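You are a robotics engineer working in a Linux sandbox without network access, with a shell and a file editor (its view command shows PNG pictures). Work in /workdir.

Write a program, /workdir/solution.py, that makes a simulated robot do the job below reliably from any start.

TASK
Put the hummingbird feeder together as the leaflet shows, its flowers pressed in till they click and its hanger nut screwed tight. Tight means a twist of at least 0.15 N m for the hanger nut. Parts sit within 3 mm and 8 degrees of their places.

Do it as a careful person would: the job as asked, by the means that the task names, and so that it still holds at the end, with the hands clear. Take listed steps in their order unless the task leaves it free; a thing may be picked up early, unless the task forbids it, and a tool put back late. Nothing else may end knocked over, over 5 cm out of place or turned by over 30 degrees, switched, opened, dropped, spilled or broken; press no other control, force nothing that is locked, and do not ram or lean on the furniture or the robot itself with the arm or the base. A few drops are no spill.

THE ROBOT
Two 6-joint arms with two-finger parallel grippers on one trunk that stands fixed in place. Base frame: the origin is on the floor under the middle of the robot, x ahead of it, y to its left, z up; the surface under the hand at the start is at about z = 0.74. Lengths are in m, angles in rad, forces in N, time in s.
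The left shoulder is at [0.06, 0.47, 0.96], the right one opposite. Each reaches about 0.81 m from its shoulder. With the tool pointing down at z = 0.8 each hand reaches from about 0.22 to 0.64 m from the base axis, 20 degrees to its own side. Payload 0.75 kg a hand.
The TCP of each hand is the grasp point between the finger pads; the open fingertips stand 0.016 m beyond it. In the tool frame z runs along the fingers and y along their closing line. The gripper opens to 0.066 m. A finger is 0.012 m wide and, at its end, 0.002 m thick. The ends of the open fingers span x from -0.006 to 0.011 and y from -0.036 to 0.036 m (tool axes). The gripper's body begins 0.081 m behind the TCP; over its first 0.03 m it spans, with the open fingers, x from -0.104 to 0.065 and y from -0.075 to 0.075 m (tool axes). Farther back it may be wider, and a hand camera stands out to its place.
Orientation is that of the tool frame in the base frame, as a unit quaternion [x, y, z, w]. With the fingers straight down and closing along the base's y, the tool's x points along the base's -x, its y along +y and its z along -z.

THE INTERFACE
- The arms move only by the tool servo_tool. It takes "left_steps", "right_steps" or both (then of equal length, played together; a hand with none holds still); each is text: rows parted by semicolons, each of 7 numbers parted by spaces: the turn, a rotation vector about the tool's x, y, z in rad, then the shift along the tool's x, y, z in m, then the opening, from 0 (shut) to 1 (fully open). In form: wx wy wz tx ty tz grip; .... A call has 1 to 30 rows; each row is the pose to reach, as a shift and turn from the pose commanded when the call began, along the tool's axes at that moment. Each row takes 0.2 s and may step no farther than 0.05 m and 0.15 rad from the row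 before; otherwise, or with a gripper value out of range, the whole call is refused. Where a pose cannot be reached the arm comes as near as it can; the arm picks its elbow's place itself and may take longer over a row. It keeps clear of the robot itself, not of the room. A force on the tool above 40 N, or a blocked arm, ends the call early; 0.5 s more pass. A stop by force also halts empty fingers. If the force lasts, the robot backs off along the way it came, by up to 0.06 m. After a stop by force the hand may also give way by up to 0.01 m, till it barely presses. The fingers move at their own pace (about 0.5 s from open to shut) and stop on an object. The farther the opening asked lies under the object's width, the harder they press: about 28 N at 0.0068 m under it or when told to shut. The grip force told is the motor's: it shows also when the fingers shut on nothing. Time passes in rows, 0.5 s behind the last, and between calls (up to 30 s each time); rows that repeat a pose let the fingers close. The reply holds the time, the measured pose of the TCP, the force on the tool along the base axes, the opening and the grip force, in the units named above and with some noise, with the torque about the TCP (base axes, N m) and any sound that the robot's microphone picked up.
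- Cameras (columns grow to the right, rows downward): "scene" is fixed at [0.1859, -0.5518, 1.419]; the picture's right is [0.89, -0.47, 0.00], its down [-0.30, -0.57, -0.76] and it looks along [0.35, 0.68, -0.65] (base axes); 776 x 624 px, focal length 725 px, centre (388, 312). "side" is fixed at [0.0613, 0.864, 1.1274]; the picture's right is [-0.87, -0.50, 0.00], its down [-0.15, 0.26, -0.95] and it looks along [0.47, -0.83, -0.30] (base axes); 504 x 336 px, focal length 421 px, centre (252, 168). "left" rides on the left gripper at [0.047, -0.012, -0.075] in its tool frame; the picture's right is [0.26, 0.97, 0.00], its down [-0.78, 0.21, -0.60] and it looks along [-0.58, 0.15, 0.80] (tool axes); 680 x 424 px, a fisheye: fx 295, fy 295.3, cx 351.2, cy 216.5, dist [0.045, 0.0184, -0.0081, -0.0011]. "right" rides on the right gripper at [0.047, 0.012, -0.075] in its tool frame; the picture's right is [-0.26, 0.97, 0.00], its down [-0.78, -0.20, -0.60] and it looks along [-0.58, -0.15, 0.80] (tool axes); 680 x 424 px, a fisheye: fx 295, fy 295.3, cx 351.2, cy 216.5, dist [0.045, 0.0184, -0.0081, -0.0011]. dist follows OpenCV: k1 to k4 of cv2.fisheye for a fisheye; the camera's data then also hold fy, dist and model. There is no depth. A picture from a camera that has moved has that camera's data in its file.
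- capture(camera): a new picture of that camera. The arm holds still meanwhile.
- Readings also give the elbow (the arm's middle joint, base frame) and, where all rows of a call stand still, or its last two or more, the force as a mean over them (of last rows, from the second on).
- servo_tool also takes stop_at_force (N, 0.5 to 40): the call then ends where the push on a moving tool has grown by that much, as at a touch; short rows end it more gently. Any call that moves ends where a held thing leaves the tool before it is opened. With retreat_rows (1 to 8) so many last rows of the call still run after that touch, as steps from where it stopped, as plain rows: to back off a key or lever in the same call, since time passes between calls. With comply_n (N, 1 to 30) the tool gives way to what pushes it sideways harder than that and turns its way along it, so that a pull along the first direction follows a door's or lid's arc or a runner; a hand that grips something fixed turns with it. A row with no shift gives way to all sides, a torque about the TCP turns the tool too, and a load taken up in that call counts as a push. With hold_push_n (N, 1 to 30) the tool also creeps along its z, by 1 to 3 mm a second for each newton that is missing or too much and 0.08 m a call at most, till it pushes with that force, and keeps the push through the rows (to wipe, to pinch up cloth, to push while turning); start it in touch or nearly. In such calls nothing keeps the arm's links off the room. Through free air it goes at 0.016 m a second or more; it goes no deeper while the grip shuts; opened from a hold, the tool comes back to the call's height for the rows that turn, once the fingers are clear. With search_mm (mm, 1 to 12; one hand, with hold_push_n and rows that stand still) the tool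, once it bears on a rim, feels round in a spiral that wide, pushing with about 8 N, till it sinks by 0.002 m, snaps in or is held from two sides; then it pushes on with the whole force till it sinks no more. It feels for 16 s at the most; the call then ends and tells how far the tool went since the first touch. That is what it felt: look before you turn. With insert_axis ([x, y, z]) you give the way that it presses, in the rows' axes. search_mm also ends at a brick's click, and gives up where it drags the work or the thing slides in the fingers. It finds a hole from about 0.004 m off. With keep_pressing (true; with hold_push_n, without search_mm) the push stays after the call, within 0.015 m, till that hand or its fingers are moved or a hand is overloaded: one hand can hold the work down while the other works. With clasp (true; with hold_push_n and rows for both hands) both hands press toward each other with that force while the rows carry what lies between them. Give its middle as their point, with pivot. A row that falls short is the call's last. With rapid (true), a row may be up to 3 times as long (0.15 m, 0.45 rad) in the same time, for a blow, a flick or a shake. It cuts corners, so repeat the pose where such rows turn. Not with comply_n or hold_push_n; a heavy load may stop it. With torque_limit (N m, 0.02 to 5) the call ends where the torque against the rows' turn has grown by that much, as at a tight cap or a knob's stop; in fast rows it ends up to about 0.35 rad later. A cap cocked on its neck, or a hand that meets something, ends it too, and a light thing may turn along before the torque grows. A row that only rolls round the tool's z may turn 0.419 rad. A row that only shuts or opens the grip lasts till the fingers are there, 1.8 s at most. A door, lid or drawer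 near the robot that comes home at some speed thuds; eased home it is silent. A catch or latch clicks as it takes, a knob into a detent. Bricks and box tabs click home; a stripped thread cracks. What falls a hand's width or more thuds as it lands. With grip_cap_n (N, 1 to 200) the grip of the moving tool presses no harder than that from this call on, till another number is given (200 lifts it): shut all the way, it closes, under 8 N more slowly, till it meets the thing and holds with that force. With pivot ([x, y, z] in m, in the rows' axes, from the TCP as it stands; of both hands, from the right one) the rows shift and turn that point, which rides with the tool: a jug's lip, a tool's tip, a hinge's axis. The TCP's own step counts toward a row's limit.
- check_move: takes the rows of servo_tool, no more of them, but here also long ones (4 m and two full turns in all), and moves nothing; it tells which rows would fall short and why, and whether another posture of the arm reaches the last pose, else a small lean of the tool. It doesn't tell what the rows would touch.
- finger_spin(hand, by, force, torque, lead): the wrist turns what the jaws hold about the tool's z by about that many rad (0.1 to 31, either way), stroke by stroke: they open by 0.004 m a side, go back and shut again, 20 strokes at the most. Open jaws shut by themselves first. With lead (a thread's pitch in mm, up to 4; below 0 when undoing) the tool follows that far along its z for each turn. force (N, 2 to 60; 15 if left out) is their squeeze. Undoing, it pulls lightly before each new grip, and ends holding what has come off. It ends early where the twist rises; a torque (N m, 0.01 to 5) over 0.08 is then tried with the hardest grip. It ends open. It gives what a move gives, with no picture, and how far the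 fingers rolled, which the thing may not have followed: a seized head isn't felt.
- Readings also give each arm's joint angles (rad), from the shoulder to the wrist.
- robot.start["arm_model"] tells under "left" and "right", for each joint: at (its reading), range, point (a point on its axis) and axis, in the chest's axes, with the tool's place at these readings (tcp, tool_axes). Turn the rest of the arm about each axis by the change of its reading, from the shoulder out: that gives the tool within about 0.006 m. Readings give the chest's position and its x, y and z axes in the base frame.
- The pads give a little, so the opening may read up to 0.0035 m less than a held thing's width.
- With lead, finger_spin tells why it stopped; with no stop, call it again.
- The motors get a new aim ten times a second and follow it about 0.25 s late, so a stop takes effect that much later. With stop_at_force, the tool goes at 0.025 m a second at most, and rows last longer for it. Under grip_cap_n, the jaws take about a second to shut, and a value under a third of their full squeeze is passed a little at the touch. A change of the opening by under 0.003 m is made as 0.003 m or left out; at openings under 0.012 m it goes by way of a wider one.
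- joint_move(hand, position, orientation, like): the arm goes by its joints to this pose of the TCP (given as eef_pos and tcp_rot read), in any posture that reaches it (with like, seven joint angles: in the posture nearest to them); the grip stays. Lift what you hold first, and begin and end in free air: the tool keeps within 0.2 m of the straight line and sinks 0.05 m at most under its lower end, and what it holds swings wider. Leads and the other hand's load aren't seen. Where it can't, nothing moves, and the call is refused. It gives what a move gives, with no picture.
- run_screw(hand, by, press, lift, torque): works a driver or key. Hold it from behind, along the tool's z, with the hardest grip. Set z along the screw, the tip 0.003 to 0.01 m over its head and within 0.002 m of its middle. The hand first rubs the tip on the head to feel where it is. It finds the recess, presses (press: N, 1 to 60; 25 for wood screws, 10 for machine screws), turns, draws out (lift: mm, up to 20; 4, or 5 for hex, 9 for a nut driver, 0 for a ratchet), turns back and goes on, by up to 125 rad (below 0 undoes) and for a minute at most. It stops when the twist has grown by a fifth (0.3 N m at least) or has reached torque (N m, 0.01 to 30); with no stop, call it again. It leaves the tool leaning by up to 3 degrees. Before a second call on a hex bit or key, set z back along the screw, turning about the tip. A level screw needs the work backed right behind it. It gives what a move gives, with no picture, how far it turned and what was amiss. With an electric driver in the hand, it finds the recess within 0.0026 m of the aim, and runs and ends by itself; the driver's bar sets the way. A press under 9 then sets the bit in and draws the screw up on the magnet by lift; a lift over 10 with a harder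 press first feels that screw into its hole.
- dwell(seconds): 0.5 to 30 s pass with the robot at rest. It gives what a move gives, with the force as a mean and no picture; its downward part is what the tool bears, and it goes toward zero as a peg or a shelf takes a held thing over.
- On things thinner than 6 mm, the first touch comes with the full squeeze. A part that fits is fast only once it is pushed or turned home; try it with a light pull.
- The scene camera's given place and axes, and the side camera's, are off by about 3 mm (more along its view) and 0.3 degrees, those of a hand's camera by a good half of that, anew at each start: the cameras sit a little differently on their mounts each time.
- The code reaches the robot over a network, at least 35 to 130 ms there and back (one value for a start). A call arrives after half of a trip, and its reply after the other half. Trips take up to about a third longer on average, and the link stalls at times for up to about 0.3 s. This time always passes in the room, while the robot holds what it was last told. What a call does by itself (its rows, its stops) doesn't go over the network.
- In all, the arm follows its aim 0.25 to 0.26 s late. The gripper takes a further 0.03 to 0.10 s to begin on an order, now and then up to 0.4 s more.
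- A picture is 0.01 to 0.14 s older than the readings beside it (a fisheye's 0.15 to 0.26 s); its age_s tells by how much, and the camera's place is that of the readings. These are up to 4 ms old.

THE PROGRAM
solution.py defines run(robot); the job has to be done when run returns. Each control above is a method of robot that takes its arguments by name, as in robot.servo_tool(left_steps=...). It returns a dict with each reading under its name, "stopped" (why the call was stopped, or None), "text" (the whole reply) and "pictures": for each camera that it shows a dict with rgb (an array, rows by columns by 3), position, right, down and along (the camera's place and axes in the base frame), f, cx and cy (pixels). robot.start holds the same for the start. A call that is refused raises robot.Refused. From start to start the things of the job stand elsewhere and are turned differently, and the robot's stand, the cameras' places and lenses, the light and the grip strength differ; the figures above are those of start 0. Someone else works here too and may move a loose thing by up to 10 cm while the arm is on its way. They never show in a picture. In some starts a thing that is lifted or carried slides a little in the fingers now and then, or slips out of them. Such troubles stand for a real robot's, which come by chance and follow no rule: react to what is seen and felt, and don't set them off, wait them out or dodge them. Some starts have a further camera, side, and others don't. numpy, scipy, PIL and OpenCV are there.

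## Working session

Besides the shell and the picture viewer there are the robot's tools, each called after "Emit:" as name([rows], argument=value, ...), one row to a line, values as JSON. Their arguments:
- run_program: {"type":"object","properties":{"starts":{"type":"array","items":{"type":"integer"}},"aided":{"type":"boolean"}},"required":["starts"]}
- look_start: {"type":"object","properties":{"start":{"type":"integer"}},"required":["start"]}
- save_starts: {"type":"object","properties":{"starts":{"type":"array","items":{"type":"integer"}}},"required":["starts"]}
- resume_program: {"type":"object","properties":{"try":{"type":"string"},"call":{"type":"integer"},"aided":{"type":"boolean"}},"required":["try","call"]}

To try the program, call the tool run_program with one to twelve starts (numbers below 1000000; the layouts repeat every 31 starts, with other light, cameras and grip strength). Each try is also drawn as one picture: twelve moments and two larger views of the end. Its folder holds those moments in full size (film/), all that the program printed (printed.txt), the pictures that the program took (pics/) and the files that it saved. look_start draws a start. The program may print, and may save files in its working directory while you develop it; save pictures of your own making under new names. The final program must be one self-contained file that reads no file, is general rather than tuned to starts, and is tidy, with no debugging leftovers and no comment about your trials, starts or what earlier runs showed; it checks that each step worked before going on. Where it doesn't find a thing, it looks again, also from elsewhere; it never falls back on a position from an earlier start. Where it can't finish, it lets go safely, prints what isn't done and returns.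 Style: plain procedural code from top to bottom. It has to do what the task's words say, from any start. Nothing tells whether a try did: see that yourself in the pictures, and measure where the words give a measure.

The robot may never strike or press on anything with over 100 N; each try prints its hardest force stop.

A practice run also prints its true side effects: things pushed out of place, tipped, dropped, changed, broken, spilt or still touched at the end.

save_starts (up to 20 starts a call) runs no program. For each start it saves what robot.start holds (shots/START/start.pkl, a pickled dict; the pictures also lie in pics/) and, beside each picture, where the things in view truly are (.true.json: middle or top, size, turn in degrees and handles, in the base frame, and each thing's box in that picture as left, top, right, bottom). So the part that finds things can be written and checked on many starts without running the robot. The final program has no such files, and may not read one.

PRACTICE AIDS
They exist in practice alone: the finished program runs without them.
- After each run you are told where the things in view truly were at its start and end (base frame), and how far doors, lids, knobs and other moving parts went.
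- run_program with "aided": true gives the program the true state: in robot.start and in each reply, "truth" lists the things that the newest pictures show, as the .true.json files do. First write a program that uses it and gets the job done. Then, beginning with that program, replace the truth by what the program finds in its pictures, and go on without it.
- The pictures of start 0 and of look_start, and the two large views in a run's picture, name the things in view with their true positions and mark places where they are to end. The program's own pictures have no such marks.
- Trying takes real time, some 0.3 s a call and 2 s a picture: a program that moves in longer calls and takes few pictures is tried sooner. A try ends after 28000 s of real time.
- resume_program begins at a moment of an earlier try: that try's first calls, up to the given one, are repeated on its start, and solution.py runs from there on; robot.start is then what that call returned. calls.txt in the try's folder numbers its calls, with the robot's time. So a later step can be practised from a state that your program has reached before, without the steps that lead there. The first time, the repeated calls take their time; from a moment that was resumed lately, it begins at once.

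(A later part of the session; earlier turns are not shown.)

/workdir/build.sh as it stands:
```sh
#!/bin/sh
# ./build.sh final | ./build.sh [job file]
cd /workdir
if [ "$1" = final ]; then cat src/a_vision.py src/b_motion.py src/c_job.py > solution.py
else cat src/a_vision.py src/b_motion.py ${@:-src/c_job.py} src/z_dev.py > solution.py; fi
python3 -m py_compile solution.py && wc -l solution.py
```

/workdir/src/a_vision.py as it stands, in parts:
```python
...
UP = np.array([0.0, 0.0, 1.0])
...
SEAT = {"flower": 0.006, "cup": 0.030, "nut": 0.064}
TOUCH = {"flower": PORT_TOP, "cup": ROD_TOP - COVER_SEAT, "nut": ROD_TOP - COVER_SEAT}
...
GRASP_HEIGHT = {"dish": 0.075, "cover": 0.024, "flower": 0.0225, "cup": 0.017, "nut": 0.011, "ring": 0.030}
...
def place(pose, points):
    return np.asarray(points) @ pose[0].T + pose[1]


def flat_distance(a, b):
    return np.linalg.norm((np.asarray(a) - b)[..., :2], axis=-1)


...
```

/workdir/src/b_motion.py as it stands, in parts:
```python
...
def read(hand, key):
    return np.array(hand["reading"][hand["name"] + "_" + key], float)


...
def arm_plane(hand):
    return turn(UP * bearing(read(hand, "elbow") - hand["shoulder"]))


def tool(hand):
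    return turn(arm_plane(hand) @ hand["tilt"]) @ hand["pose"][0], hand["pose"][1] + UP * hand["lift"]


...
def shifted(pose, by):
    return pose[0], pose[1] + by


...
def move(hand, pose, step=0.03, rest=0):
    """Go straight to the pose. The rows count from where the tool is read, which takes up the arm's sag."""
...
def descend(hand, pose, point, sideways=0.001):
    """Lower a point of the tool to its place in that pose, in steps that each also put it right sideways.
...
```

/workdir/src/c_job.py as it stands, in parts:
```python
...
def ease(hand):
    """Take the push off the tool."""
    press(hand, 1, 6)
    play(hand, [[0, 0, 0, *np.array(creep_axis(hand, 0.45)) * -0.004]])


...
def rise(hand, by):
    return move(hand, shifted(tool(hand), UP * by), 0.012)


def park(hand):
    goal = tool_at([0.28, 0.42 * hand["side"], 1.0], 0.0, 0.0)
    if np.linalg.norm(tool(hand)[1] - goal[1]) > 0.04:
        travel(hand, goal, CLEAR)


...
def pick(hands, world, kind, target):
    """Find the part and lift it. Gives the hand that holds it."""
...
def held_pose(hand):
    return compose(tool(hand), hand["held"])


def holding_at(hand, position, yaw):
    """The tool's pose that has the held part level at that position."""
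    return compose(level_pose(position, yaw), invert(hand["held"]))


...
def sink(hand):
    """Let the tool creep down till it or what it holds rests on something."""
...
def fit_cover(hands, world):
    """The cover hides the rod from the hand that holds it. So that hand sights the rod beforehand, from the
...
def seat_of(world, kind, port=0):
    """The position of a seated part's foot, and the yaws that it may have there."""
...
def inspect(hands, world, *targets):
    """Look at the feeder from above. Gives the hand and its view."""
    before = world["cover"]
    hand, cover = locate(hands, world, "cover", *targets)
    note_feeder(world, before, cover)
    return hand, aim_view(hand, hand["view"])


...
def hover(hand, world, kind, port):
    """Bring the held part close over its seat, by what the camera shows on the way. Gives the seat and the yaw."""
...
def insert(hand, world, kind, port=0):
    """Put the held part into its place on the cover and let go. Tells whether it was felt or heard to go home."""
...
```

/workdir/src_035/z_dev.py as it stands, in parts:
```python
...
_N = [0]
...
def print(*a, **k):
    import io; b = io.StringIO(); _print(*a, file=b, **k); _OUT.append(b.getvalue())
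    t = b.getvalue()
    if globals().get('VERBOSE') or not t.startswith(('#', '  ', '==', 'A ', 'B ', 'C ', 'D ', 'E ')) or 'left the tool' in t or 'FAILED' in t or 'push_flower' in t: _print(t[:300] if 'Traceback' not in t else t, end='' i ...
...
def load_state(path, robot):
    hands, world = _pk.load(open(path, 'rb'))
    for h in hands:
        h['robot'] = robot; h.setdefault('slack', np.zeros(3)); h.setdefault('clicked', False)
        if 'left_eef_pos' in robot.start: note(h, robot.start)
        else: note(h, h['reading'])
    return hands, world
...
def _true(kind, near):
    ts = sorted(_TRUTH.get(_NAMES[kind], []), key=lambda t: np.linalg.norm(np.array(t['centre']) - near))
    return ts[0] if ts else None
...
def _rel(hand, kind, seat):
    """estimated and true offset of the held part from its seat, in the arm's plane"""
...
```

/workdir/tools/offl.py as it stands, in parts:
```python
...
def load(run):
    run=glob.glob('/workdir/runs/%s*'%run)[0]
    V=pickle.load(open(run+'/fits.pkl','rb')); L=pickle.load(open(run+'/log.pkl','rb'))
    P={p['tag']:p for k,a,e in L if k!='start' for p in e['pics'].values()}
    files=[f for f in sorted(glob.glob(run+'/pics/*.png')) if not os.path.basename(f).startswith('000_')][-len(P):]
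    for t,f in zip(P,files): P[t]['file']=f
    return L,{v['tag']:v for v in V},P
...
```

View /workdir/runs/036_start18/film.png

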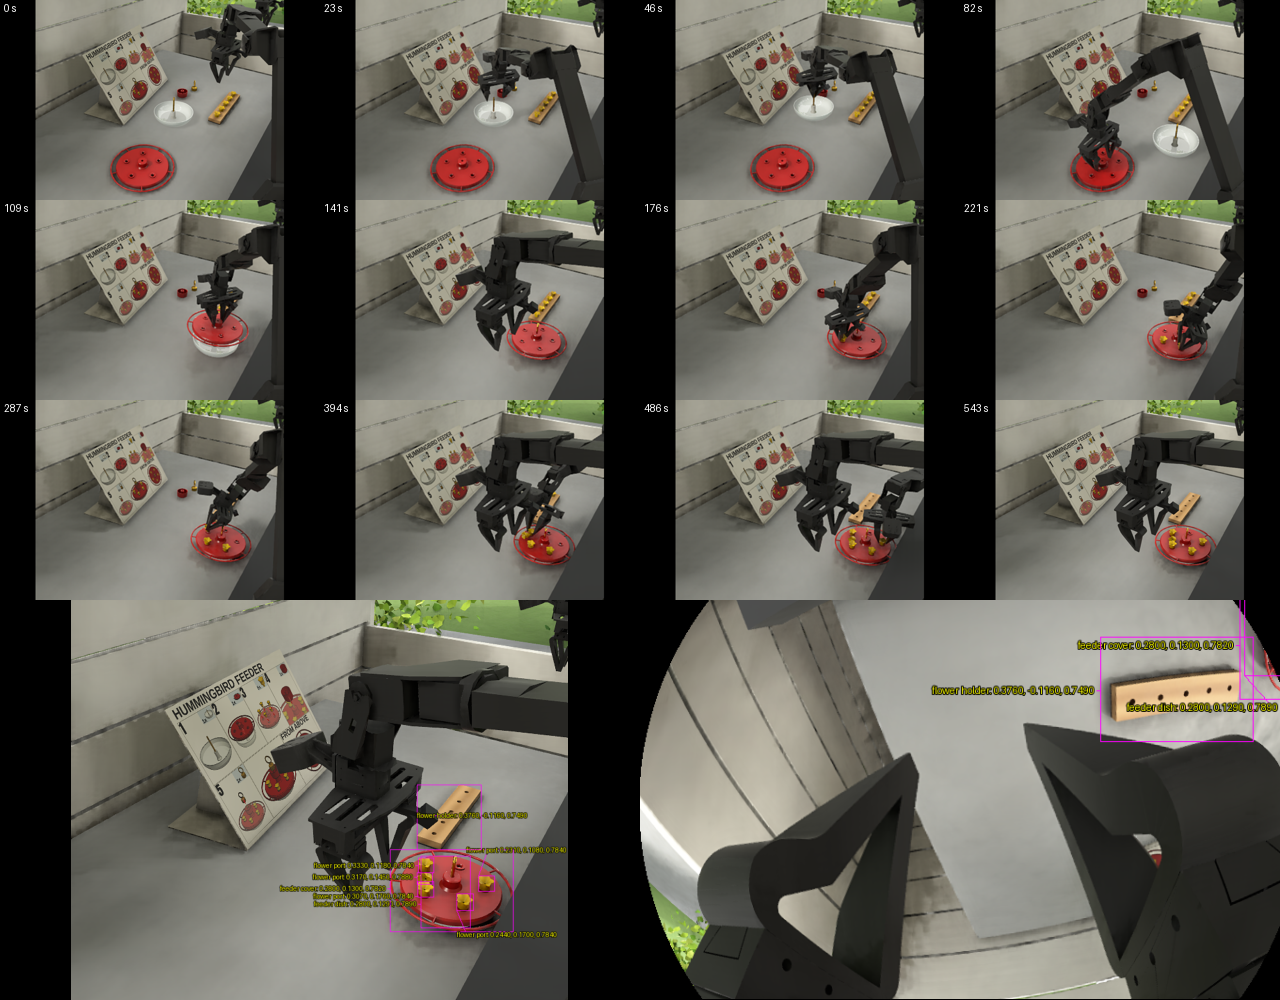

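```bash
cd /workdir; cat > tools/port.py <<'EOF'
# held flower relative to its nearest port (truth), call by call: port.py run from to
import sys,pickle,glob,numpy as np
from scipy.spatial.transform import Rotation as R
np.set_printoptions(precision=1,suppress=True,linewidth=220)
L=pickle.load(open(glob.glob('runs/%s*'%sys.argv[1])[0]+'/log.pkl','rb'))
for i in range(int(sys.argv[2]),int(sys.argv[3])+1):
    k,a,e=L[i]
    if k!='servo_tool': print(i,k); continue
    h='left' if 'left_steps' in a else 'right'; p=np.array(e[h+'_eef_pos']); T=e.get('truth') or []
    sh=np.array([.06,.47*(1 if h=='left' else -1),.96]); el=np.array(e[h+'_elbow'])-sh; b=np.arctan2(el[1],el[0]); A=R.from_rotvec([0,0,b]).as_matrix()
    c=[t for t in T if t['name']=='feeder cover']; f=sorted([t for t in T if t['name']=='flower port'],key=lambda t:np.linalg.norm(np.array(t['centre'])-p))
    s=''
    if c and f:
        c,f=c[0],f[0]; an=np.radians(c['yaw']-18+72*np.arange(5)); P=np.array(c['centre'])+.0548*np.stack([np.cos(an),np.sin(an),0*an],1)
        q=P[np.argmin(np.linalg.norm(P-f['centre'],axis=1))]; d=(np.array(f['centre'])-q)@A
        s='fl %s foot %.0f tilt %d cover %s yaw %d tilt %d'%(d[:2]*1e3,f['foot_top_z'][0]*1e3,f['tilt'],np.array(c['centre'][:2])*1e3,c['yaw'],c['tilt'])
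    print(i,h[0],'tcp',p@A*1e3,'F',np.array(e[h+'_contact_force'])@A,'w%.1f'%(e[h+'_gripper_width']*1e3),s,{x:v for x,v in a.items() if 'steps' not in x and x!='insert_axis'})
EOF
python3 tools/port.py 036_start18 180 222
```

```text
180 l tcp [ 55.6 348.8 903.4] F [10.4  0.7 -0.6] w23.0 fl [-7.4 29.5] foot 873 tilt 3 cover [310. 129.] yaw -141 tilt 0 {}
181 capture
182 l tcp [ 79.8 379.4 836.5] F [ 0.7 -0.9  3. ] w23.0 fl [-1.3  2. ] foot 805 tilt 2 cover [310. 129.] yaw -141 tilt 0 {}
183 capture
184 l tcp [ 80.2 378.7 825.4] F [2.2 0.2 2.9] w23.0 fl [0.4 1. ] foot 794 tilt 2 cover [310. 129.] yaw -141 tilt 0 {}
185 l tcp [ 78.4 377.9 819.9] F [2.2 0.8 2.4] w23.0 fl [ 0.7 -0.4] foot 789 tilt 2 cover [310. 129.] yaw -141 tilt 0 {}
186 l tcp [ 76.7 377.9 816.1] F [1.7 0.7 3.1] w23.0 fl [-0.6 -0.7] foot 785 tilt 2 cover [310. 129.] yaw -141 tilt 0 {}
187 l tcp [ 76.5 377.4 814.3] F [-8.9  1.3  2.7] w23.0 fl [-1.1 -1.6] foot 783 tilt 2 cover [310. 129.] yaw -141 tilt 0 {}
188 l tcp [ 76.8 377.2 813.7] F [-8.2  0.8  1.3] w23.0 fl [ 0.2 -1.2] foot 782 tilt 2 cover [310. 129.] yaw -141 tilt 0 {}
189 l tcp [ 78.4 377.5 811.4] F [-1.9  0.7  5.9] w23.0 fl [ 1.1 -1.7] foot 780 tilt 2 cover [310. 129.] yaw -141 tilt 0 {'hold_push_n': 3}
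190 l tcp [ 78.3 377.5 811.4] F [-0.5  0.2  3.8] w23.0 fl [ 1.1 -1.7] foot 780 tilt 2 cover [310. 129.] yaw -141 tilt 0 {'hold_push_n': 1}
191 l tcp [ 76.6 377.2 811.5] F [-3.6  0.5  1.2] w23.0 fl [-1.1 -1.6] foot 780 tilt 1 cover [310. 129.] yaw -141 tilt 0 {}
192 l tcp [ 75.7 377.3 829.2] F [-0.2  0.1 -5. ] w23.0 fl [-2.  -1.1] foot 798 tilt 1 cover [310. 129.] yaw -141 tilt 0 {}
193 l tcp [ 77.1 376.4 837. ] F [ 1.6 -0.4 -5.3] w23.0 fl [-0.3 -2.1] foot 806 tilt 2 cover [310. 129.] yaw -141 tilt 0 {}
194 capture
195 l tcp [ 79.5 376.8 828.6] F [-0.   0.1  3.4] w23.0 fl [ 1.1 -1.7] foot 797 tilt 2 cover [310. 129.] yaw -141 tilt 0 {}
196 l tcp [ 77.1 377.  821. ] F [ 1.6 -0.2  3.8] w23.0 fl [ 0.2 -1.2] foot 790 tilt 2 cover [310. 129.] yaw -141 tilt 0 {}
197 l tcp [ 77.  377.9 817.9] F [-0.2 -0.3  2.9] w23.0 fl [-0.6 -0.7] foot 786 tilt 2 cover [310. 129.] yaw -141 tilt 0 {}
198 l tcp [ 76.9 378.  814.7] F [ 1.8 -0.1  2.1] w23.0 fl [-2.  -1.1] foot 783 tilt 2 cover [310. 129.] yaw -141 tilt 0 {}
199 l tcp [ 76.4 378.5 813. ] F [-1.8  0.   1.1] w23.0 fl [-1.5 -0.2] foot 781 tilt 2 cover [310. 129.] yaw -141 tilt 0 {}
200 l tcp [ 77.4 379.3 810.8] F [2.4 1.7 4.9] w23.0 fl [-1.   0.7] foot 779 tilt 1 cover [310. 129.] yaw -141 tilt 0 {'hold_push_n': 3}
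201 l tcp [ 66.4 372.  810.1] F [10.6 -0.6 10.9] w23.0 fl [-0.7  1.3] foot 778 tilt 4 cover [299. 124.] yaw -140 tilt 0 {'hold_push_n': 17, 'search_mm': 5}
202 l tcp [ 68.6 372.3 810.5] F [ 8.2 -1.  25.3] w23.0 fl [0.7 1.7] foot 778 tilt 6 cover [299. 124.] yaw -140 tilt 0 {'hold_push_n': 21}
203 l tcp [ 60.1 372.2 808.7] F [-7.2 -0.7  4.5] w23.0 fl [-1.2  0.9] foot 776 tilt 5 cover [296. 128.] yaw -137 tilt 0 {'hold_push_n': 1}
204 l tcp [ 61.1 371.7 808.8] F [-7.9 -0.4  1.1] w23.0 fl [-1.3  0.8] foot 776 tilt 5 cover [296. 128.] yaw -136 tilt 0 {}
205 l tcp [ 61.7 372.1 827.5] F [-1.1  0.4 -4.5] w23.0 fl [-0.8  1.6] foot 795 tilt 5 cover [296. 128.] yaw -136 tilt 0 {}
206 l tcp [ 78.1 379.1 836. ] F [-0.5 -0.1 -4.8] w23.0 fl [7.5 9.5] foot 804 tilt 6 cover [296. 128.] yaw -136 tilt 0 {}
207 capture
208 l tcp [ 61.6 370.3 838.6] F [-1.7  0.  -3. ] w23.0 fl [ 1.3 -0.7] foot 806 tilt 6 cover [296. 128.] yaw -136 tilt 0 {}
209 capture
210 l tcp [ 58.  369.3 827.1] F [ 9.4  1.2 -3.4] w23.0 fl [-2.8 -1.8] foot 794 tilt 6 cover [296. 128.] yaw -136 tilt 0 {}
211 l tcp [ 55.5 370.2 821.9] F [1.6 0.5 2.5] w23.0 fl [-2.8 -1.8] foot 789 tilt 6 cover [296. 128.] yaw -136 tilt 0 {}
212 l tcp [ 55.9 369.8 817.1] F [ 0.  -0.9  2.5] w23.0 fl [-3.7 -1.3] foot 784 tilt 5 cover [296. 128.] yaw -136 tilt 0 {}
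213 l tcp [ 56.9 369.3 815.5] F [1.4 0.  2.9] w23.0 fl [-2.8 -1.8] foot 782 tilt 6 cover [296. 128.] yaw -136 tilt 0 {}
214 l tcp [ 57.3 369.6 812.1] F [1.  0.1 5.5] w23.0 fl [-2.8 -1.8] foot 779 tilt 7 cover [296. 128.] yaw -136 tilt 0 {'hold_push_n': 3}
215 l tcp [ 51.4 371.6 805.3] F [-2.5 -1.6  2.3] w22.6 fl [-2.5  4.4] foot 769 tilt 40 cover [285. 128.] yaw -139 tilt 0 {'hold_push_n': 17, 'search_mm': 5}
216 l tcp [ 59.9 380.5 799.4] F [ 3.3  2.5 20.2] w22.2 fl [-3.6  6.3] foot 767 tilt 63 cover [292. 126.] yaw -139 tilt 8 {'hold_push_n': 21}
217 l tcp [ 54.4 375.8 801.1] F [-7.2  1.   5.1] w22.2 fl [-3.9  7.8] foot 769 tilt 64 cover [286. 127.] yaw -140 tilt 0 {'hold_push_n': 1}
218 l tcp [ 53.3 374.8 801.1] F [-8.6  0.3  1.7] w22.2 fl [-4.8  8.3] foot 769 tilt 64 cover [285. 127.] yaw -140 tilt 0 {}
219 l tcp [ 53.2 374.4 801.1] F [-8.2  0.8  1.3] w42.1 fl [-12.6  12.8] foot 769 tilt 77 cover [285. 127.] yaw -140 tilt 0 {}
220 l tcp [ 51.9 375.1 849.4] F [-0.3  1.1 -4.7] w42.1 fl [-12.6  12.7] foot 769 tilt 77 cover [285. 127.] yaw -140 tilt 0 {}
221 l tcp [ 50.4 374.4 917.7] F [-0.5  0.4 -5.5] w65.9 fl [-12.6  12.7] foot 769 tilt 77 cover [285. 127.] yaw -140 tilt 0 {}
222 l tcp [ 40.4 320.8 939.3] F [ 7.5 -0.6  0. ] w65.9 fl [0.1 0.2] foot 772 tilt 0 cover [285. 127.] yaw -140 tilt 0 {}
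```

```bash
cd /workdir
cat > tools/tries.py <<'EOF'
# every lowering of a flower: estimated end offset, true end offset
import sys,pickle,glob,re,numpy as np
from scipy.spatial.transform import Rotation as R
np.set_printoptions(precision=1,suppress=True,linewidth=220)
runs=sorted(sum([glob.glob('runs/%s*'%r) for r in sys.argv[1:]],[]))
def true_off(L,i):
    k,a,e=L[i]; h='left' if 'left_steps' in a else 'right'; p=np.array(e[h+'_eef_pos']); T=e.get('truth') or []
    sh=np.array([.06,.47*(1 if h=='left' else -1),.96]); el=np.array(e[h+'_elbow'])-sh; A=R.from_rotvec([0,0,np.arctan2(el[1],el[0])]).as_matrix()
    c=[t for t in T if t['name']=='feeder cover']; f=sorted([t for t in T if t['name']=='flower port'],key=lambda t:np.linalg.norm(np.array(t['centre'])-p))
    c,f=c[0],f[0]; an=np.radians(c['yaw']-18+72*np.arange(5)); P=np.array(c['centre'])+.0548*np.stack([np.cos(an),np.sin(an),0*an],1)
    q=P[np.argmin(np.linalg.norm(P-f['centre'],axis=1))]
    return h,((np.array(f['centre'])-q)@A)[:2]*1e3,f['foot_top_z'][0]*1e3,f['tilt'],p@A*1e3
rows=[]
for run in runs:
    L=pickle.load(open(run+'/log.pkl','rb')); n=0; out=[]
    for l in open(run+'/dev.txt'):
        if 'reach flower' in l: n=0
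        m=re.match(r'#(\d+) +lowered flower (\w+) end \[(.*)\]',l)
        if m:
            i=int(m.group(1)); est=np.array(m.group(3).split(),float); j=i
            while 'hold_push_n' in L[j][1]: j-=1
            h,t,z,tilt,p=true_off(L,i); _,t0,z0,_,p0=true_off(L,j); ok=m.group(2)=='True'
            rows.append((n,ok,*est,*t,*(p-p0)[:2],*t0,tilt,z))
            if not ok or n: out.append('  #%d try%d %s %s est %s true %s foot %.0f tilt %d sink drift %s'%(i,n,h[0],ok,est,t,z,tilt,(p-p0)[:2]))
            n+=1
    if out: print(run); print('\n'.join(out))
r=np.array(rows,float)
for n in range(4): print('try',n,(r[:,0]==n).sum(),'ok',r[r[:,0]==n,1].sum())
est0=r[:,2:4]-r[:,7:9]
print('before sink: est mean',est0.mean(0),'sd',est0.std(0),' true mean',r[:,9:11].mean(0),'sd',r[:,9:11].std(0),' est-true sd',(est0-r[:,9:11]).std(0))
print('sink drift mean',r[:,7:9].mean(0),'sd',r[:,7:9].std(0))
EOF
python3 tools/tries.py 033 035 036
```

```text
runs/033_start6
  #144 try0 r False est [3.1 0.4 8.8] true [2.1 1.8] foot 781 tilt 2 sink drift [3.4 1. ]
  #160 try1 r False est [2.  0.9 7.9] true [0.  1.4] foot 779 tilt 2 sink drift [ 3.2 -0.1]
runs/033_start7
  #217 try0 r False est [-0.1  0.7  8.7] true [-2.1 -0.5] foot 779 tilt 6 sink drift [2.2 0.1]
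  #236 try1 r True est [ 1.9 -0.8  0.6] true [ 1.1 -0.5] foot 772 tilt 5 sink drift [1.8 0. ]
runs/033_start8
  #282 try0 r False est [-1.6 -0.3  7.6] true [-1.6  0.9] foot 780 tilt 1 sink drift [-0.1 -0.1]
  #297 try1 r True est [ 2.4 -0.3  0.3] true [ 0.9 -0.1] foot 773 tilt 1 sink drift [ 1.3 -0.6]
runs/033_start9
  #148 try0 r False est [ 2.4 -0.3  9.1] true [ 0.8 -2.1] foot 779 tilt 3 sink drift [1.7 0.3]
  #160 try1 r True est [0.3 0.6 2.5] true [ 0.1 -0.2] foot 772 tilt 3 sink drift [-0.2 -0.1]
runs/035_start10
  #218 try0 r False est [ 0.8 -1.1  9.6] true [-0.5 -1.8] foot 780 tilt 4 sink drift [2.7 0.1]
  #229 try1 r False est [2.9 0.  8.5] true [ 2.1 -1. ] foot 779 tilt 5 sink drift [2.4 0.4]
runs/035_start11
  #267 try0 r False est [ 3.3 -0.2  7.8] true [4.2 0.8] foot 781 tilt 1 sink drift [3.2 0.4]
  #284 try1 r False est [ 2.5 -0.5  7.1] true [0.6 1.4] foot 779 tilt 2 sink drift [ 1.9 -0.4]
  #352 try0 r False est [1.8 0.8 7.1] true [1.1 1.4] foot 779 tilt 3 sink drift [ 1.8 -0.1]
  #363 try1 r True est [ 0.  -0.2  0.9] true [0.7 0.2] foot 773 tilt 2 sink drift [1.5 0.5]
runs/035_start12
  #267 try0 r False est [2.5 0.2 9.7] true [ 2.1 -3.1] foot 780 tilt 4 sink drift [2.  0.2]
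  #282 try1 r True est [1.5 0.9 2.1] true [ 1.6 -0.4] foot 773 tilt 3 sink drift [1.9 0.6]
runs/035_start13
  #105 try0 r False est [ 1.9 -0.6  7.9] true [ 0.6 -0.2] foot 779 tilt 2 sink drift [ 1.6 -0.4]
  #118 try1 r True est [1.8 0.4 0.7] true [-1.1  1.2] foot 773 tilt 2 sink drift [ 1.8 -0.9]
  #263 try0 r False est [ 1.5 -0.1  8.6] true [2.4 1.2] foot 779 tilt 3 sink drift [ 1.7 -0. ]
  #274 try1 r False est [1.6 0.4 7.9] true [2.1 1.1] foot 779 tilt 3 sink drift [ 0.7 -0.1]
runs/035_start14
  #164 try0 r False est [1.1 0.5 8.9] true [-0.2 -0.8] foot 779 tilt 1 sink drift [1.8 0.6]
  #175 try1 r False est [2.8 0.5 9.2] true [ 1.5 -1. ] foot 780 tilt 2 sink drift [2.3 0.2]
runs/035_start16
  #236 try0 r False est [-0.3 -0.2  5.4] true [ 2.2 -0.6] foot 779 tilt 3 sink drift [0.7 0.3]
  #248 try1 r False est [ 0.5 -0.6  8. ] true [ 1.6 -1.7] foot 779 tilt 3 sink drift [0.7 0.3]
runs/035_start17
  #115 try0 r False est [ 4.  -0.   7.6] true [4.2 1. ] foot 781 tilt 1 sink drift [3.9 0.3]
  #129 try1 r False est [3.  0.  7.5] true [2.4 0.1] foot 780 tilt 1 sink drift [ 2.  -0.1]
  #191 try0 r False est [ 1.7 -0.4  7. ] true [ 1.8 -1.2] foot 779 tilt 3 sink drift [2.4 0.1]
  #208 try1 r False est [ 2.1 -0.7  8. ] true [ 2.2 -1.4] foot 779 tilt 3 sink drift [3.1 0.2]
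  #278 try0 r False est [0.9 1.  7.6] true [ 1.8 -1. ] foot 780 tilt 2 sink drift [0.2 1.2]
  #288 try1 r False est [1.  0.3 7.7] true [ 2.7 -0.5] foot 779 tilt 3 sink drift [ 0.4 -0. ]
runs/036_start18
  #189 try0 l False est [ 1.1 -0.   8.1] true [ 1.1 -1.7] foot 780 tilt 2 sink drift [1.6 0.2]
  #200 try1 l False est [-0.1  2.1  7.7] true [-1.   0.7] foot 779 tilt 1 sink drift [1.  0.9]
  #214 try2 l False est [ 1.1 -0.1  8.5] true [-2.8 -1.8] foot 779 tilt 7 sink drift [0.4 0.3]
  #254 try0 r False est [2.3 0.5 6.5] true [1.4 2.3] foot 780 tilt 0 sink drift [2.2 0.2]
  #267 try1 r False est [3.  0.2 6.3] true [1.9 1.4] foot 780 tilt 1 sink drift [ 3.  -0.2]
  #294 try0 r False est [1.9 0.5 9.5] true [2.4 0.9] foot 779 tilt 5 sink drift [1.6 1. ]
  #309 try1 r False est [-6.5 -0.   6.1] true [-6.5 -0.7] foot 781 tilt 1 sink drift [-1.   0.3]
  #325 try2 r True est [-2.7  0.2  1.2] true [ 0.6 -0.9] foot 772 tilt 0 sink drift [-2.9  0. ]
runs/036_start19
  #197 try0 r False est [3.2 1.3 8.8] true [2.9 1.1] foot 780 tilt 4 sink drift [2.2 0.4]
  #214 try1 r False est [2.8 0.9 9.3] true [2.  1.3] foot 780 tilt 4 sink drift [2.  0.4]
try 0 70 ok 51.0
try 1 19 ok 6.0
try 2 2 ok 1.0
try 3 0 ok 0.0
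before sink: est mean [-0.1 -0. ] sd [1.  0.6]  true mean [-0.  -0.2] sd [1.6 1.3]  est-true sd [1.6 1.2]
sink drift mean [1.2 0.2] sd [1.2 0.5]
```

```bash
cd /workdir; cat exp/r_screw.py; grep -h "state fit_cover" runs/035_start1{1,3,7}/dev.txt runs/036_start18/dev.txt; grep -n "push_flower" -B14 runs/035_start15/dev.txt | cut -c1-200
python3 - <<'EOF'
s=open('/workdir/src/z_dev.py').read()
s=s.replace("h['robot'] = robot; ","h['robot'] = robot; h.setdefault('opening', h.get('grip', 1) * 0.066); ")
open('/workdir/src/z_dev.py','w').write(s)
EOF
```

```text
def run(robot):
    hands, world = load_state('/workdir/runs/022_start0/fit_on_rodnut.pkl', robot)
    screw_nut(hands, world)
    look(hands[1]); print(_yaws())
== state fit_cover at call 154
== state fit_cover at call 73
== state fit_cover at call 85
== state fit_cover at call 93
38-#175  refit flower w21.1 True d[-1.1 -0.4 -0. ] rot[-0.2  0.1 -1.3] sc 0.70 / cover 0.74
39-#175  hover est [ 0.7 -0.4 32.3] tilt 0.7 true [ 0.3 -0.1 33. ] tilt 2 ERR flower [ 0.4 -0.3 -0.7]
40-#183  lowered flower True end [ 1.1  1.  -0.8]
41-   [184 servo_tool] heard: snap
42-#191 locate flower right [ 460.7 -226.   747.2] sc 0.30 0.19 0.87 true [ 459. -223.  749.] tilt0 lift -0.1 tilt [-2.1 -0.9]
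43-#200  reach flower tilt 8 [2.1 0.9 8.2] sc 0.79
44-#203  refit flower w22.1 True d[-0.8  0.5  0.1] rot[0.1 0.1 1.5] sc 0.85 / cover 
45-#206  refit flower w22.1 True d[-0.7  0.6  0. ] rot[-0.   0.   0.3] sc 0.76 / cover 0.61
46-#208  refit flower w22.0 True d[-0.8  0.5  0.1] rot[-0.   0.   0.2] sc 0.85 / cover 0.57
47-#208  hover est [ 2.8 -1.  33.8] tilt 0.5 true [ 3.4  0.9 32. ] tilt 7 ERR flower [-0.6 -1.9  1.8]
48-#213  lowered flower True end [ 0.1 -0.4  1.3]
49-#223 locate cover left [322.1  48.2 767. ] sc 0.74 true [321.  47. 767.] tilt0 lift 1.5 tilt [ 0.5 -0. ]
50-   seated? flower 0 True 0.86
51-   [232 servo_tool] heard: snap
52:#235 push_flower True
```

```bash
cd /workdir; python3 tools/port.py 035_start15 208 220; python3 tools/port.py 035_start14 124 136;  python3 tools/port.py 033_start6 155 165
```

```text
208 capture
209 r tcp [ 162.3 -296.3  826.5] F [ 2.4 -0.7  2.6] w22.0 fl [0.7 1.6] foot 794 tilt 7 cover [321.  47.] yaw -127 tilt 0 {}
210 r tcp [ 162.1 -296.4  818.2] F [ 2.1 -0.5  2.7] w22.0 fl [0.7 1.6] foot 785 tilt 7 cover [321.  47.] yaw -127 tilt 0 {}
211 r tcp [ 161.4 -296.3  815.9] F [ 2.3 -0.9  2.1] w22.0 fl [-0.7  1.9] foot 783 tilt 7 cover [321.  47.] yaw -127 tilt 0 {}
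212 r tcp [ 161.1 -296.9  805.2] F [ 2.3 -1.2  6.8] w22.0 fl [0.5 0.4] foot 772 tilt 7 cover [321.  47.] yaw -128 tilt 0 {'hold_push_n': 3}
213 r tcp [ 161.1 -296.8  805. ] F [ 1.4 -0.9  6.3] w22.0 fl [0.5 0.4] foot 772 tilt 7 cover [321.  47.] yaw -128 tilt 0 {'hold_push_n': 3}
214 r tcp [ 161.4 -297.2  803.9] F [ 1.3 -1.3 19.7] w22.0 fl [0.5 0.4] foot 771 tilt 8 cover [321.  47.] yaw -128 tilt 1 {'hold_push_n': 17}
215 r tcp [ 161.5 -297.4  803. ] F [ 3.8 -0.9 24.2] w22.0 fl [0.5 0.4] foot 771 tilt 7 cover [321.  47.] yaw -128 tilt 0 {'hold_push_n': 21}
216 r tcp [ 161.8 -297.1  803.8] F [-6.9 -0.   7.5] w22.0 fl [0.5 0.4] foot 772 tilt 6 cover [321.  47.] yaw -128 tilt 1 {'hold_push_n': 1}
217 r tcp [ 160.5 -297.3  804.1] F [-9.1 -0.2  5.1] w22.0 fl [-0.8  0.8] foot 772 tilt 6 cover [321.  47.] yaw -128 tilt 1 {}
218 r tcp [ 156.6 -295.6  798.7] F [-7.9  0.1  1.4] w42.0 fl [0.  1.3] foot 773 tilt 0 cover [321.  47.] yaw -128 tilt 0 {}
219 r tcp [ 156.5 -295.5  844.5] F [-1.1  0.3 -5.5] w42.0 fl [0.  1.3] foot 773 tilt 0 cover [321.  47.] yaw -128 tilt 0 {}
220 r tcp [ 155.7 -295.9  920.5] F [-0.1  1.  -4.3] w42.0 fl [0.  1.3] foot 773 tilt 0 cover [321.  47.] yaw -128 tilt 0 {}
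124 capture
125 r tcp [ 211.1 -295.4  833.3] F [-11.9  -0.6   1.1] w22.2 fl [-0.6 -2.6] foot 803 tilt 5 cover [322.   6.] yaw -145 tilt 0 {}
126 capture
127 r tcp [ 211.  -295.6  824.2] F [-0.2 -0.7  2.4] w22.2 fl [ 0.3 -2.1] foot 794 tilt 5 cover [322.   6.] yaw -145 tilt 0 {}
128 r tcp [ 211.6 -294.7  816.3] F [ 1.5 -0.1  2.5] w22.2 fl [-0.2 -1.3] foot 786 tilt 5 cover [322.   6.] yaw -145 tilt 0 {}
129 r tcp [ 210.6 -295.   813. ] F [-0.2 -0.5  2.2] w22.2 fl [-0.2 -1.3] foot 783 tilt 5 cover [322.   6.] yaw -145 tilt 0 {}
130 r tcp [ 211.8 -294.5  802.3] F [-5.3 -0.7  6.7] w22.2 fl [-0.5  0.6] foot 772 tilt 6 cover [323.   7.] yaw -146 tilt 0 {'hold_push_n': 3}
131 r tcp [ 211.8 -294.4  802.3] F [-4.7 -0.9  6.3] w22.2 fl [-0.5  0.6] foot 772 tilt 6 cover [323.   7.] yaw -146 tilt 0 {'hold_push_n': 3}
132 r tcp [ 212.6 -295.   801.4] F [ 5.  -1.1 16.7] w22.1 fl [-1.6 -0.8] foot 771 tilt 6 cover [324.   8.] yaw -145 tilt 1 {'hold_push_n': 17}
133 r tcp [ 212.6 -294.4  799.3] F [ 7.7  0.2 22.3] w21.5 fl [-0.5  0.6] foot 772 tilt 1 cover [324.   7.] yaw -146 tilt 1 {'hold_push_n': 21}
134 r tcp [ 211.5 -294.4  799.3] F [-7.2  0.1  8. ] w21.5 fl [-0.5  0.6] foot 772 tilt 0 cover [324.   6.] yaw -146 tilt 0 {'hold_push_n': 1}
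135 r tcp [ 210.7 -294.9  799.3] F [-9.4 -0.1  7.7] w21.5 fl [-0.5  0.6] foot 772 tilt 0 cover [323.   6.] yaw -146 tilt 0 {}
136 r tcp [ 209.5 -294.5  795.2] F [ 0.9 -0.2  5.6] w42.3 fl [-0.5  0.6] foot 772 tilt 0 cover [323.   6.] yaw -146 tilt 0 {}
155 r tcp [ 216.4 -308.8  820.7] F [16.   0.2 -3.1] w23.1 fl [1.7 0.4] foot 791 tilt 2 cover [320.   3.] yaw -113 tilt 0 {}
156 r tcp [ 214.1 -310.   818.7] F [-13.    0.1   2.1] w23.1 fl [ 0.  -0.7] foot 789 tilt 1 cover [320.   3.] yaw -113 tilt 0 {}
157 r tcp [ 216.2 -309.1  816.8] F [ 2.  -0.9  2.8] w23.1 fl [2.6 0.9] foot 787 tilt 1 cover [320.   3.] yaw -113 tilt 0 {}
158 r tcp [ 213.2 -308.3  813.3] F [-2.6 -1.   0.9] w23.1 fl [-0.2  1.5] foot 783 tilt 1 cover [320.   3.] yaw -113 tilt 0 {}
159 r tcp [ 212.1 -308.4  811.9] F [-7.4  0.6  2.1] w23.1 fl [-0.7  2.4] foot 782 tilt 2 cover [320.   3.] yaw -113 tilt 0 {}
160 r tcp [ 215.2 -308.5  809.6] F [ 4.  -0.4  5.5] w23.1 fl [0.  1.4] foot 779 tilt 2 cover [321.   4.] yaw -112 tilt 0 {'hold_push_n': 3}
161 r tcp [ 213.2 -309.4  801.9] F [-11.1  -1.   12.9] w23.1 fl [-0.   0.1] foot 772 tilt 2 cover [321.  -1.] yaw -108 tilt 2 {'hold_push_n': 17, 'search_mm': 5}
162 r tcp [ 218.3 -310.4  800.2] F [ 8.  -1.8 19.8] w23.1 fl [-0.5  1. ] foot 770 tilt 7 cover [325.   1.] yaw -108 tilt 7 {'hold_push_n': 21}
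163 r tcp [ 215.8 -309.3  800.5] F [-10.9  -0.7   8.7] w23.1 fl [-0.9 -0.4] foot 771 tilt 4 cover [322.   0.] yaw -108 tilt 3 {'hold_push_n': 1}
164 r tcp [ 215.4 -309.4  800.5] F [-12.1  -0.8   6.2] w23.1 fl [-0.9 -0.4] foot 771 tilt 4 cover [322.   0.] yaw -108 tilt 3 {}
165 r tcp [ 213.8 -309.6  800.5] F [-4.9  0.2 -0.5] w42.2 fl [-0.2  0.3] foot 772 tilt 0 cover [321.   0.] yaw -109 tilt 0 {}
```

```bash
cd /workdir; cat > exp/e_ins.py <<'EOF'


def enter(hand, pose, point, step=0.002):
    stalls = 0
    height = place(tool(hand), point)[2] - place(pose, point)[2]
    while height > 0.001 and stalls < 2:
        move(hand, shifted(pose, UP * max(0.0, height - step)), 0.01, 1)
        before, height = height, place(tool(hand), point)[2] - place(pose, point)[2]
        stalls = stalls + 1 if before - height < 0.0006 else 0


def run(robot):
    hands, world = load_state(STATE, robot)
    left, right = hands
    inspect([left], world); park(left); inspect([right], world)
    touch = TOUCH['flower'] - SEAT['flower']
    res = {}
    for port in sorted(range(5), key=lambda port: -flat_distance(seat_of(world, "flower", port)[0], right["shoulder"])):
        hand = pick(hands, world, "flower", seat_of(world, "flower", port)[0] + UP * GRASP_HEIGHT["flower"])
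        line = ''
        for variant in 'ABCABC':
            seat, yaw = hover(hand, world, 'flower', port)
            point = hand['held'][1]
            aim = seat - arm_plane(hand)[:, 0] * (0.0012 if variant == 'C' else 0.0)
            descend(hand, holding_at(hand, aim + UP * (touch + 0.003), yaw), point, 0.0008)
            n = _N[0]
            if variant == 'B':
                enter(hand, holding_at(hand, seat + UP * 0.003, yaw), point)
            e0 = (held_pose(hand)[1] - seat) @ arm_plane(hand) * 1e3; n = _N[0] - n; f = read(hand, 'contact_force')[2]
            sink(hand)
            e = (held_pose(hand)[1] - seat) @ arm_plane(hand) * 1e3
            ok = _true('flower', seat)['foot_top_z'][0] < 0.776
            print('#%d VAR %s %s before sink %s (%d steps, Fz %.0f) end %s | %s' % (_N[0], variant, ok, e0, n, f, e, _rel(hand, 'flower', seat).split('true')[1]))
            res.setdefault(variant, []).append(ok); line += ' %s%d' % (variant, ok)
            ease(hand); rise(hand, 0.02)
        print('port', port, hand['name'], line)
        if not insert(hand, world, 'flower', port): print('insert failed')
    print({k: sum(v) for k, v in res.items()})
EOF
cat > exp/state.py <<'EOF'
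STATE = '/workdir/runs/035_start17/fit_cover.pkl'
EOF
./build.sh src/c_job.py exp/e_ins.py exp/state.py
```

```text
1408 solution.py
```

Emit:
resume_program(try="035_start17", call=85, aided=true)

```text
start 17: the program ran to its end; ended at 908 s after 647 calls; force stops 0; side effects: none; picture: runs/037_start17/film.png
truly, at the start (base frame, m): feeder dish middle [0.524, 0.084, 0.789], turned -69.0 degrees; feeder cover middle [0.579, 0.385, 0.755], turned -87.0 degrees; ant moat cup middle [0.59, -0.104, 0.754], turned -94.0 degrees; flower port middle [0.477, -0.083, 0.761], turned -108.0 degrees; flower port middle [0.463, -0.128, 0.761], turned -108.0 degrees; flower port middle [0.448, -0.173, 0.761], turned -108.0 degrees; flower port middle [0.434, -0.218, 0.761], turned -108.0 degrees; flower port middle [0.419, -0.262, 0.761], turned -108.0 degrees; hanger nut middle [0.547, -0.216, 0.766], turned -94.0 degrees; flower holder middle [0.448, -0.173, 0.749], turned -108.0 degrees
truly, at the end (base frame, m): feeder dish middle [0.314, -0.011, 0.789], turned -80.0 degrees; feeder cover middle [0.314, -0.012, 0.782], turned -142.0 degrees; ant moat cup middle [0.59, -0.104, 0.754], turned -94.0 degrees; flower port middle [0.344, 0.033, 0.784], turned -70.0 degrees; flower port middle [0.366, -0.026, 0.784], turned -71.0 degrees; flower port middle [0.28, 0.031, 0.784], turned -69.0 degrees; flower port middle [0.316, -0.066, 0.784], turned -73.0 degrees; flower port middle [0.263, -0.03, 0.784], turned -70.0 degrees; hanger nut middle [0.547, -0.216, 0.766], turned -94.0 degrees; flower holder middle [0.445, -0.177, 0.749], turned -108.0 degrees
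port 2 right  A1 B0 C1 A1 B1 C1
port 1 right  A1 B1 C1 A0 B1 C1
port 3 right  A1 B0 C1 A1 B1 C1
port 0 right  A0 B1 C1 A1 B1 C1
port 4 right  A1 B1 C1 A1 B1 C1
{'A': 8, 'B': 8, 'C': 10}
END rel -14 dish -80
```

```bash
cd /workdir; grep -E "VAR|reach flower|hover|lowered" runs/037_start17/dev.txt | cut -c1-200
```

```text
#17  reach flower tilt 18 [3.9 0.9 8.6] sc 0.71
#40 VAR A True before sink [-0.8  0.2  8.3] (0 steps, Fz 2) end [ 0.8  0.3 -0.5] |  [-0.3  0.9  0. ] tilt 2 ERR flower [ 1.1 -0.6 -0.5]
#57 VAR B False before sink [1.2 0.6 8.2] (2 steps, Fz 3) end [3.9 0.5 6.8] |  [1.1 0.5 7. ] tilt 2 ERR flower [ 2.8  0.  -0.2]
#70 VAR C True before sink [-0.7  0.1 10.2] (0 steps, Fz 2) end [ 1.4 -1.3 -0.5] |  [0.7 0.1 0. ] tilt 2 ERR flower [ 0.8 -1.4 -0.5]
#88 VAR A True before sink [-0.7 -0.3 11.2] (0 steps, Fz 2) end [ 1.5 -0.7 -0.3] |  [-0.2 -0.4  0. ] tilt 2 ERR flower [ 1.8 -0.2 -0.3]
#112 VAR B True before sink [-1.9  1.5  1.8] (4 steps, Fz 2) end [ 1.   1.4 -0.5] |  [-0.7 -0.5  0. ] tilt 2 ERR flower [ 1.6  1.9 -0.5]
#124 VAR C True before sink [-1.3  0.4 12.1] (0 steps, Fz 1) end [ 1.1 -0.2 -0.3] |  [-1.1  0.4  0. ] tilt 2 ERR flower [ 2.2 -0.5 -0.3]
#129  hover est [ 5.8  0.4 35.7] tilt 0.1 true [ 4.7  0.2 35. ] tilt 2 ERR flower [1.1 0.3 0.7]
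#143  lowered flower True end [ 1.3  0.3 -0.3]
#165  reach flower tilt 8 [ 1.8 -0.   9. ] sc 0.76
#182 VAR A True before sink [-0.1 -0.1 12. ] (0 steps, Fz 2) end [ 0.6 -0.2  0.3] |  [0.4 0.6 0. ] tilt 1 ERR flower [ 0.3 -0.8  0.3]
#195 VAR B True before sink [-0.7 -0.3  3. ] (4 steps, Fz 2) end [ 0.9 -0.1  0.4] |  [0.4 0.4 0. ] tilt 0 ERR flower [ 0.5 -0.5  0.4]
#206 VAR C True before sink [-2.3 -0.1  9.9] (0 steps, Fz 2) end [ 1.7 -0.2  0.2] |  [0.4 0.3 0. ] tilt 0 ERR flower [ 1.3 -0.4  0.2]
#217 VAR A False before sink [ 0.1 -0.1 10.4] (0 steps, Fz 2) end [ 1.  -0.3  5.6] |  [1.3 0.6 5. ] tilt 0 ERR flower [-0.4 -1.   0.6]
#234 VAR B True before sink [-0.7  0.8  3.8] (4 steps, Fz 2) end [0.5 0.8 0.2] |  [-0.   0.7  0. ] tilt 0 ERR flower [0.5 0.1 0.2]
#252 VAR C True before sink [-2.  -0.1  8.6] (0 steps, Fz 1) end [-0.4 -0.4  0.2] |  [0.1 0.3 0. ] tilt 0 ERR flower [-0.5 -0.6  0.2]
#257  hover est [ 2.   1.  34.1] tilt 0.3 true [ 2.2  2.3 34. ] tilt 1 ERR flower [-0.2 -1.4  0.1]
#267  lowered flower False end [1.1 0.3 6.4]
#272  hover est [ 3.9 -0.8 34.7] tilt 0.2 true [ 4.  -0.5 34. ] tilt 1 ERR flower [-0.  -0.4  0.7]
#277  lowered flower False end [1.4 0.8 6.5]
#294  reach flower tilt 8 [ 2.7 -0.3  8.4] sc 0.72
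#308 VAR A True before sink [-0.2 -0.4 12. ] (0 steps, Fz 2) end [ 0.4 -0.2  0.1] |  [-0.7 -0.3  0. ] tilt 1 ERR flower [1.1 0.1 0.1]
#325 VAR B False before sink [0.3 0.1 6.4] (6 steps, Fz 7) end [0.3 0.1 6.2] |  [2. 0. 7.] tilt 0 ERR flower [-1.7  0.1 -0.8]
#343 VAR C True before sink [-2.7  0.2  7.9] (0 steps, Fz 2) end [0.7 0.2 0.3] |  [ 0.5 -1.1  0. ] tilt 0 ERR flower [0.2 1.3 0.3]
#359 VAR A True before sink [-0.3 -0.4 11.3] (0 steps, Fz 2) end [ 1.6 -0.8  0.2] |  [-0.3 -0.7  0. ] tilt 0 ERR flower [ 2.  -0.1  0.2]
#381 VAR B True before sink [ 1.7 -0.5  6.4] (6 steps, Fz 8) end [ 1.4 -0.3  0.3] |  [ 0.5 -1.1  0. ] tilt 0 ERR flower [0.9 0.8 0.3]
#393 VAR C True before sink [-1.6 -0.6 11.3] (0 steps, Fz 3) end [-0.3 -0.7  0. ] |  [-0.9 -1.4  0. ] tilt 0 ERR flower [0.5 0.7 0. ]
#398  hover est [ 7.  -0.9 37.1] tilt 0.4 true [ 6.8 -0.8 37. ] tilt 0 ERR flower [ 0.3 -0.1  0.1]
#406  lowered flower True end [ 1.2 -0.5 -0.1]
#425  reach flower tilt 8 [2.3 0.2 7.4] sc 0.69
#441 VAR A False before sink [0.2 0.3 9.8] (0 steps, Fz 1) end [1.9 0.2 6.2] |  [2.3 1.1 5. ] tilt 4 ERR flower [-0.3 -0.9  1.2]
#459 VAR B True before sink [-1.9  0.1 -0.2] (7 steps, Fz 7) end [-1.7  0.3 -0.3] |  [ 0.6  0.1 -1. ] tilt 5 ERR flower [-2.3  0.1  0.7]
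#470 VAR C True before sink [-1.   0.2 12. ] (0 steps, Fz 2) end [-1.5  0.3 -0. ] |  [ 0.2  1.1 -1. ] tilt 5 ERR flower [-1.7 -0.8  1. ]
#481 VAR A True before sink [ 0.7  0.2 12.1] (0 steps, Fz 2) end [ 1.3  0.4 -0.4] |  [ 0.7  0.4 -1. ] tilt 5 ERR flower [0.6 0.1 0.6]
#494 VAR B True before sink [-0.1 -0.3  3.7] (3 steps, Fz 2) end [ 1.1 -0.4 -0.4] |  [ 0.7  0.4 -1. ] tilt 5 ERR flower [ 0.5 -0.8  0.6]
#504 VAR C True before sink [-1.8 -0.4 12. ] (0 steps, Fz 2) end [-0.3 -0.2 -0.2] |  [ 0.7  0.4 -1. ] tilt 5 ERR flower [-1.  -0.6  0.8]
#509  hover est [ 5.  -1.2 34.3] tilt 0.2 true [ 5.5  0.  33. ] tilt 5 ERR flower [-0.5 -1.2  1.3]
#523  lowered flower True end [ 1.  -0.8 -0.1]
#539  reach flower tilt 5 [ 3.  -0.3  9.6] sc 0.59 0.14
#554 VAR A True before sink [ 0.3  0.3 10.5] (0 steps, Fz 2) end [ 0.2  0.4 -0.3] |  [ 1.5 -0.4  0. ] tilt 0 ERR flower [-1.3  0.8 -0.3]
#569 VAR B True before sink [-0.1  0.5  2.9] (4 steps, Fz 2) end [ 1.1  0.7 -0.3] |  [ 0.5 -0.8  0. ] tilt 1 ERR flower [ 0.5  1.4 -0.3]
#581 VAR C True before sink [-1.  -0.4 10.7] (0 steps, Fz 2) end [-0.6 -0.4 -0.2] |  [ 0.4 -0.6  0. ] tilt 0 ERR flower [-1.   0.1 -0.2]
#595 VAR A True before sink [-0.4  0.4  9.9] (0 steps, Fz 1) end [ 0.2  0.3 -0.3] |  [ 1.3 -0.6  0. ] tilt 1 ERR flower [-1.1  1.  -0.3]
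#611 VAR B True before sink [-1.2  0.7  2.7] (4 steps, Fz 3) end [-0.1  0.8 -0.5] |  [ 0.4 -1.   0. ] tilt 0 ERR flower [-0.5  1.8 -0.5]
#630 VAR C True before sink [-1.5 -0.3 10.7] (0 steps, Fz 0) end [ 0.6 -0.2  0. ] |  [ 1.5 -1.3  0. ] tilt 0 ERR flower [-0.9  1.1  0. ]
#635  hover est [ 2.5 -0.6 34. ] tilt 0.1 true [ 2.2 -0.7 34. ] tilt 0 ERR flower [ 0.2  0.1 -0. ]
#641  lowered flower True end [ 0.6 -0.2 -0.4]
```

```bash
cd /workdir; sed -i "s/for variant in 'ABCABC'/for variant in 'CDACD'/; s/(0.0012 if variant == 'C' else 0.0)/{'C': 0.0012, 'D': 0.0022}.get(variant, 0.0)/" exp/e_ins.py
echo "STATE = '/workdir/runs/036_start18/fit_cover.pkl'" > exp/state.py; ./build.sh src/c_job.py exp/e_ins.py exp/state.py
```

```text
1408 solution.py
```

Emit:
resume_program(try="036_start18", call=93, aided=true)

```text
start 18: the program ran to its end; ended at 836 s after 538 calls; force stops 0; side effects: none; picture: runs/038_start18/film.png
truly, at the start (base frame, m): feeder dish middle [0.524, 0.061, 0.789], turned -78.0 degrees; feeder cover middle [0.464, 0.345, 0.755], turned -109.0 degrees; ant moat cup middle [0.581, -0.11, 0.754], turned -105.0 degrees; flower port middle [0.375, -0.024, 0.761], turned -88.0 degrees; flower port middle [0.377, -0.071, 0.761], turned -88.0 degrees; flower port middle [0.378, -0.118, 0.761], turned -88.0 degrees; flower port middle [0.379, -0.165, 0.761], turned -88.0 degrees; flower port middle [0.38, -0.212, 0.761], turned -88.0 degrees; hanger nut middle [0.561, -0.189, 0.766], turned -55.0 degrees; flower holder middle [0.378, -0.118, 0.749], turned -88.0 degrees
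truly, at the end (base frame, m): feeder dish middle [0.276, 0.132, 0.789], turned -50.0 degrees; feeder cover middle [0.276, 0.132, 0.782], turned -139.0 degrees; ant moat cup middle [0.581, -0.11, 0.754], turned -105.0 degrees; flower port middle [0.304, 0.178, 0.784], turned -67.0 degrees; flower port middle [0.24, 0.173, 0.784], turned -139.0 degrees; flower port middle [0.329, 0.12, 0.784], turned 5.0 degrees; flower port middle [0.226, 0.111, 0.784], turned 8.0 degrees; flower port middle [0.281, 0.078, 0.784], turned 7.0 degrees; hanger nut middle [0.561, -0.189, 0.766], turned -55.0 degrees; flower holder middle [0.377, -0.118, 0.749], turned -89.0 degrees
port 1 left  C1 D0 A0 C0 D0
port 2 left  C1 D0 A1 C1 D1
port 0 left  C1 D1 A1 C0 D1
port 3 right  C0 D1 A1 C1 D0
port 4 right  C1 D1 A0 C1 D1
{'C': 7, 'D': 6, 'A': 3}
END rel -5 dish -50
```

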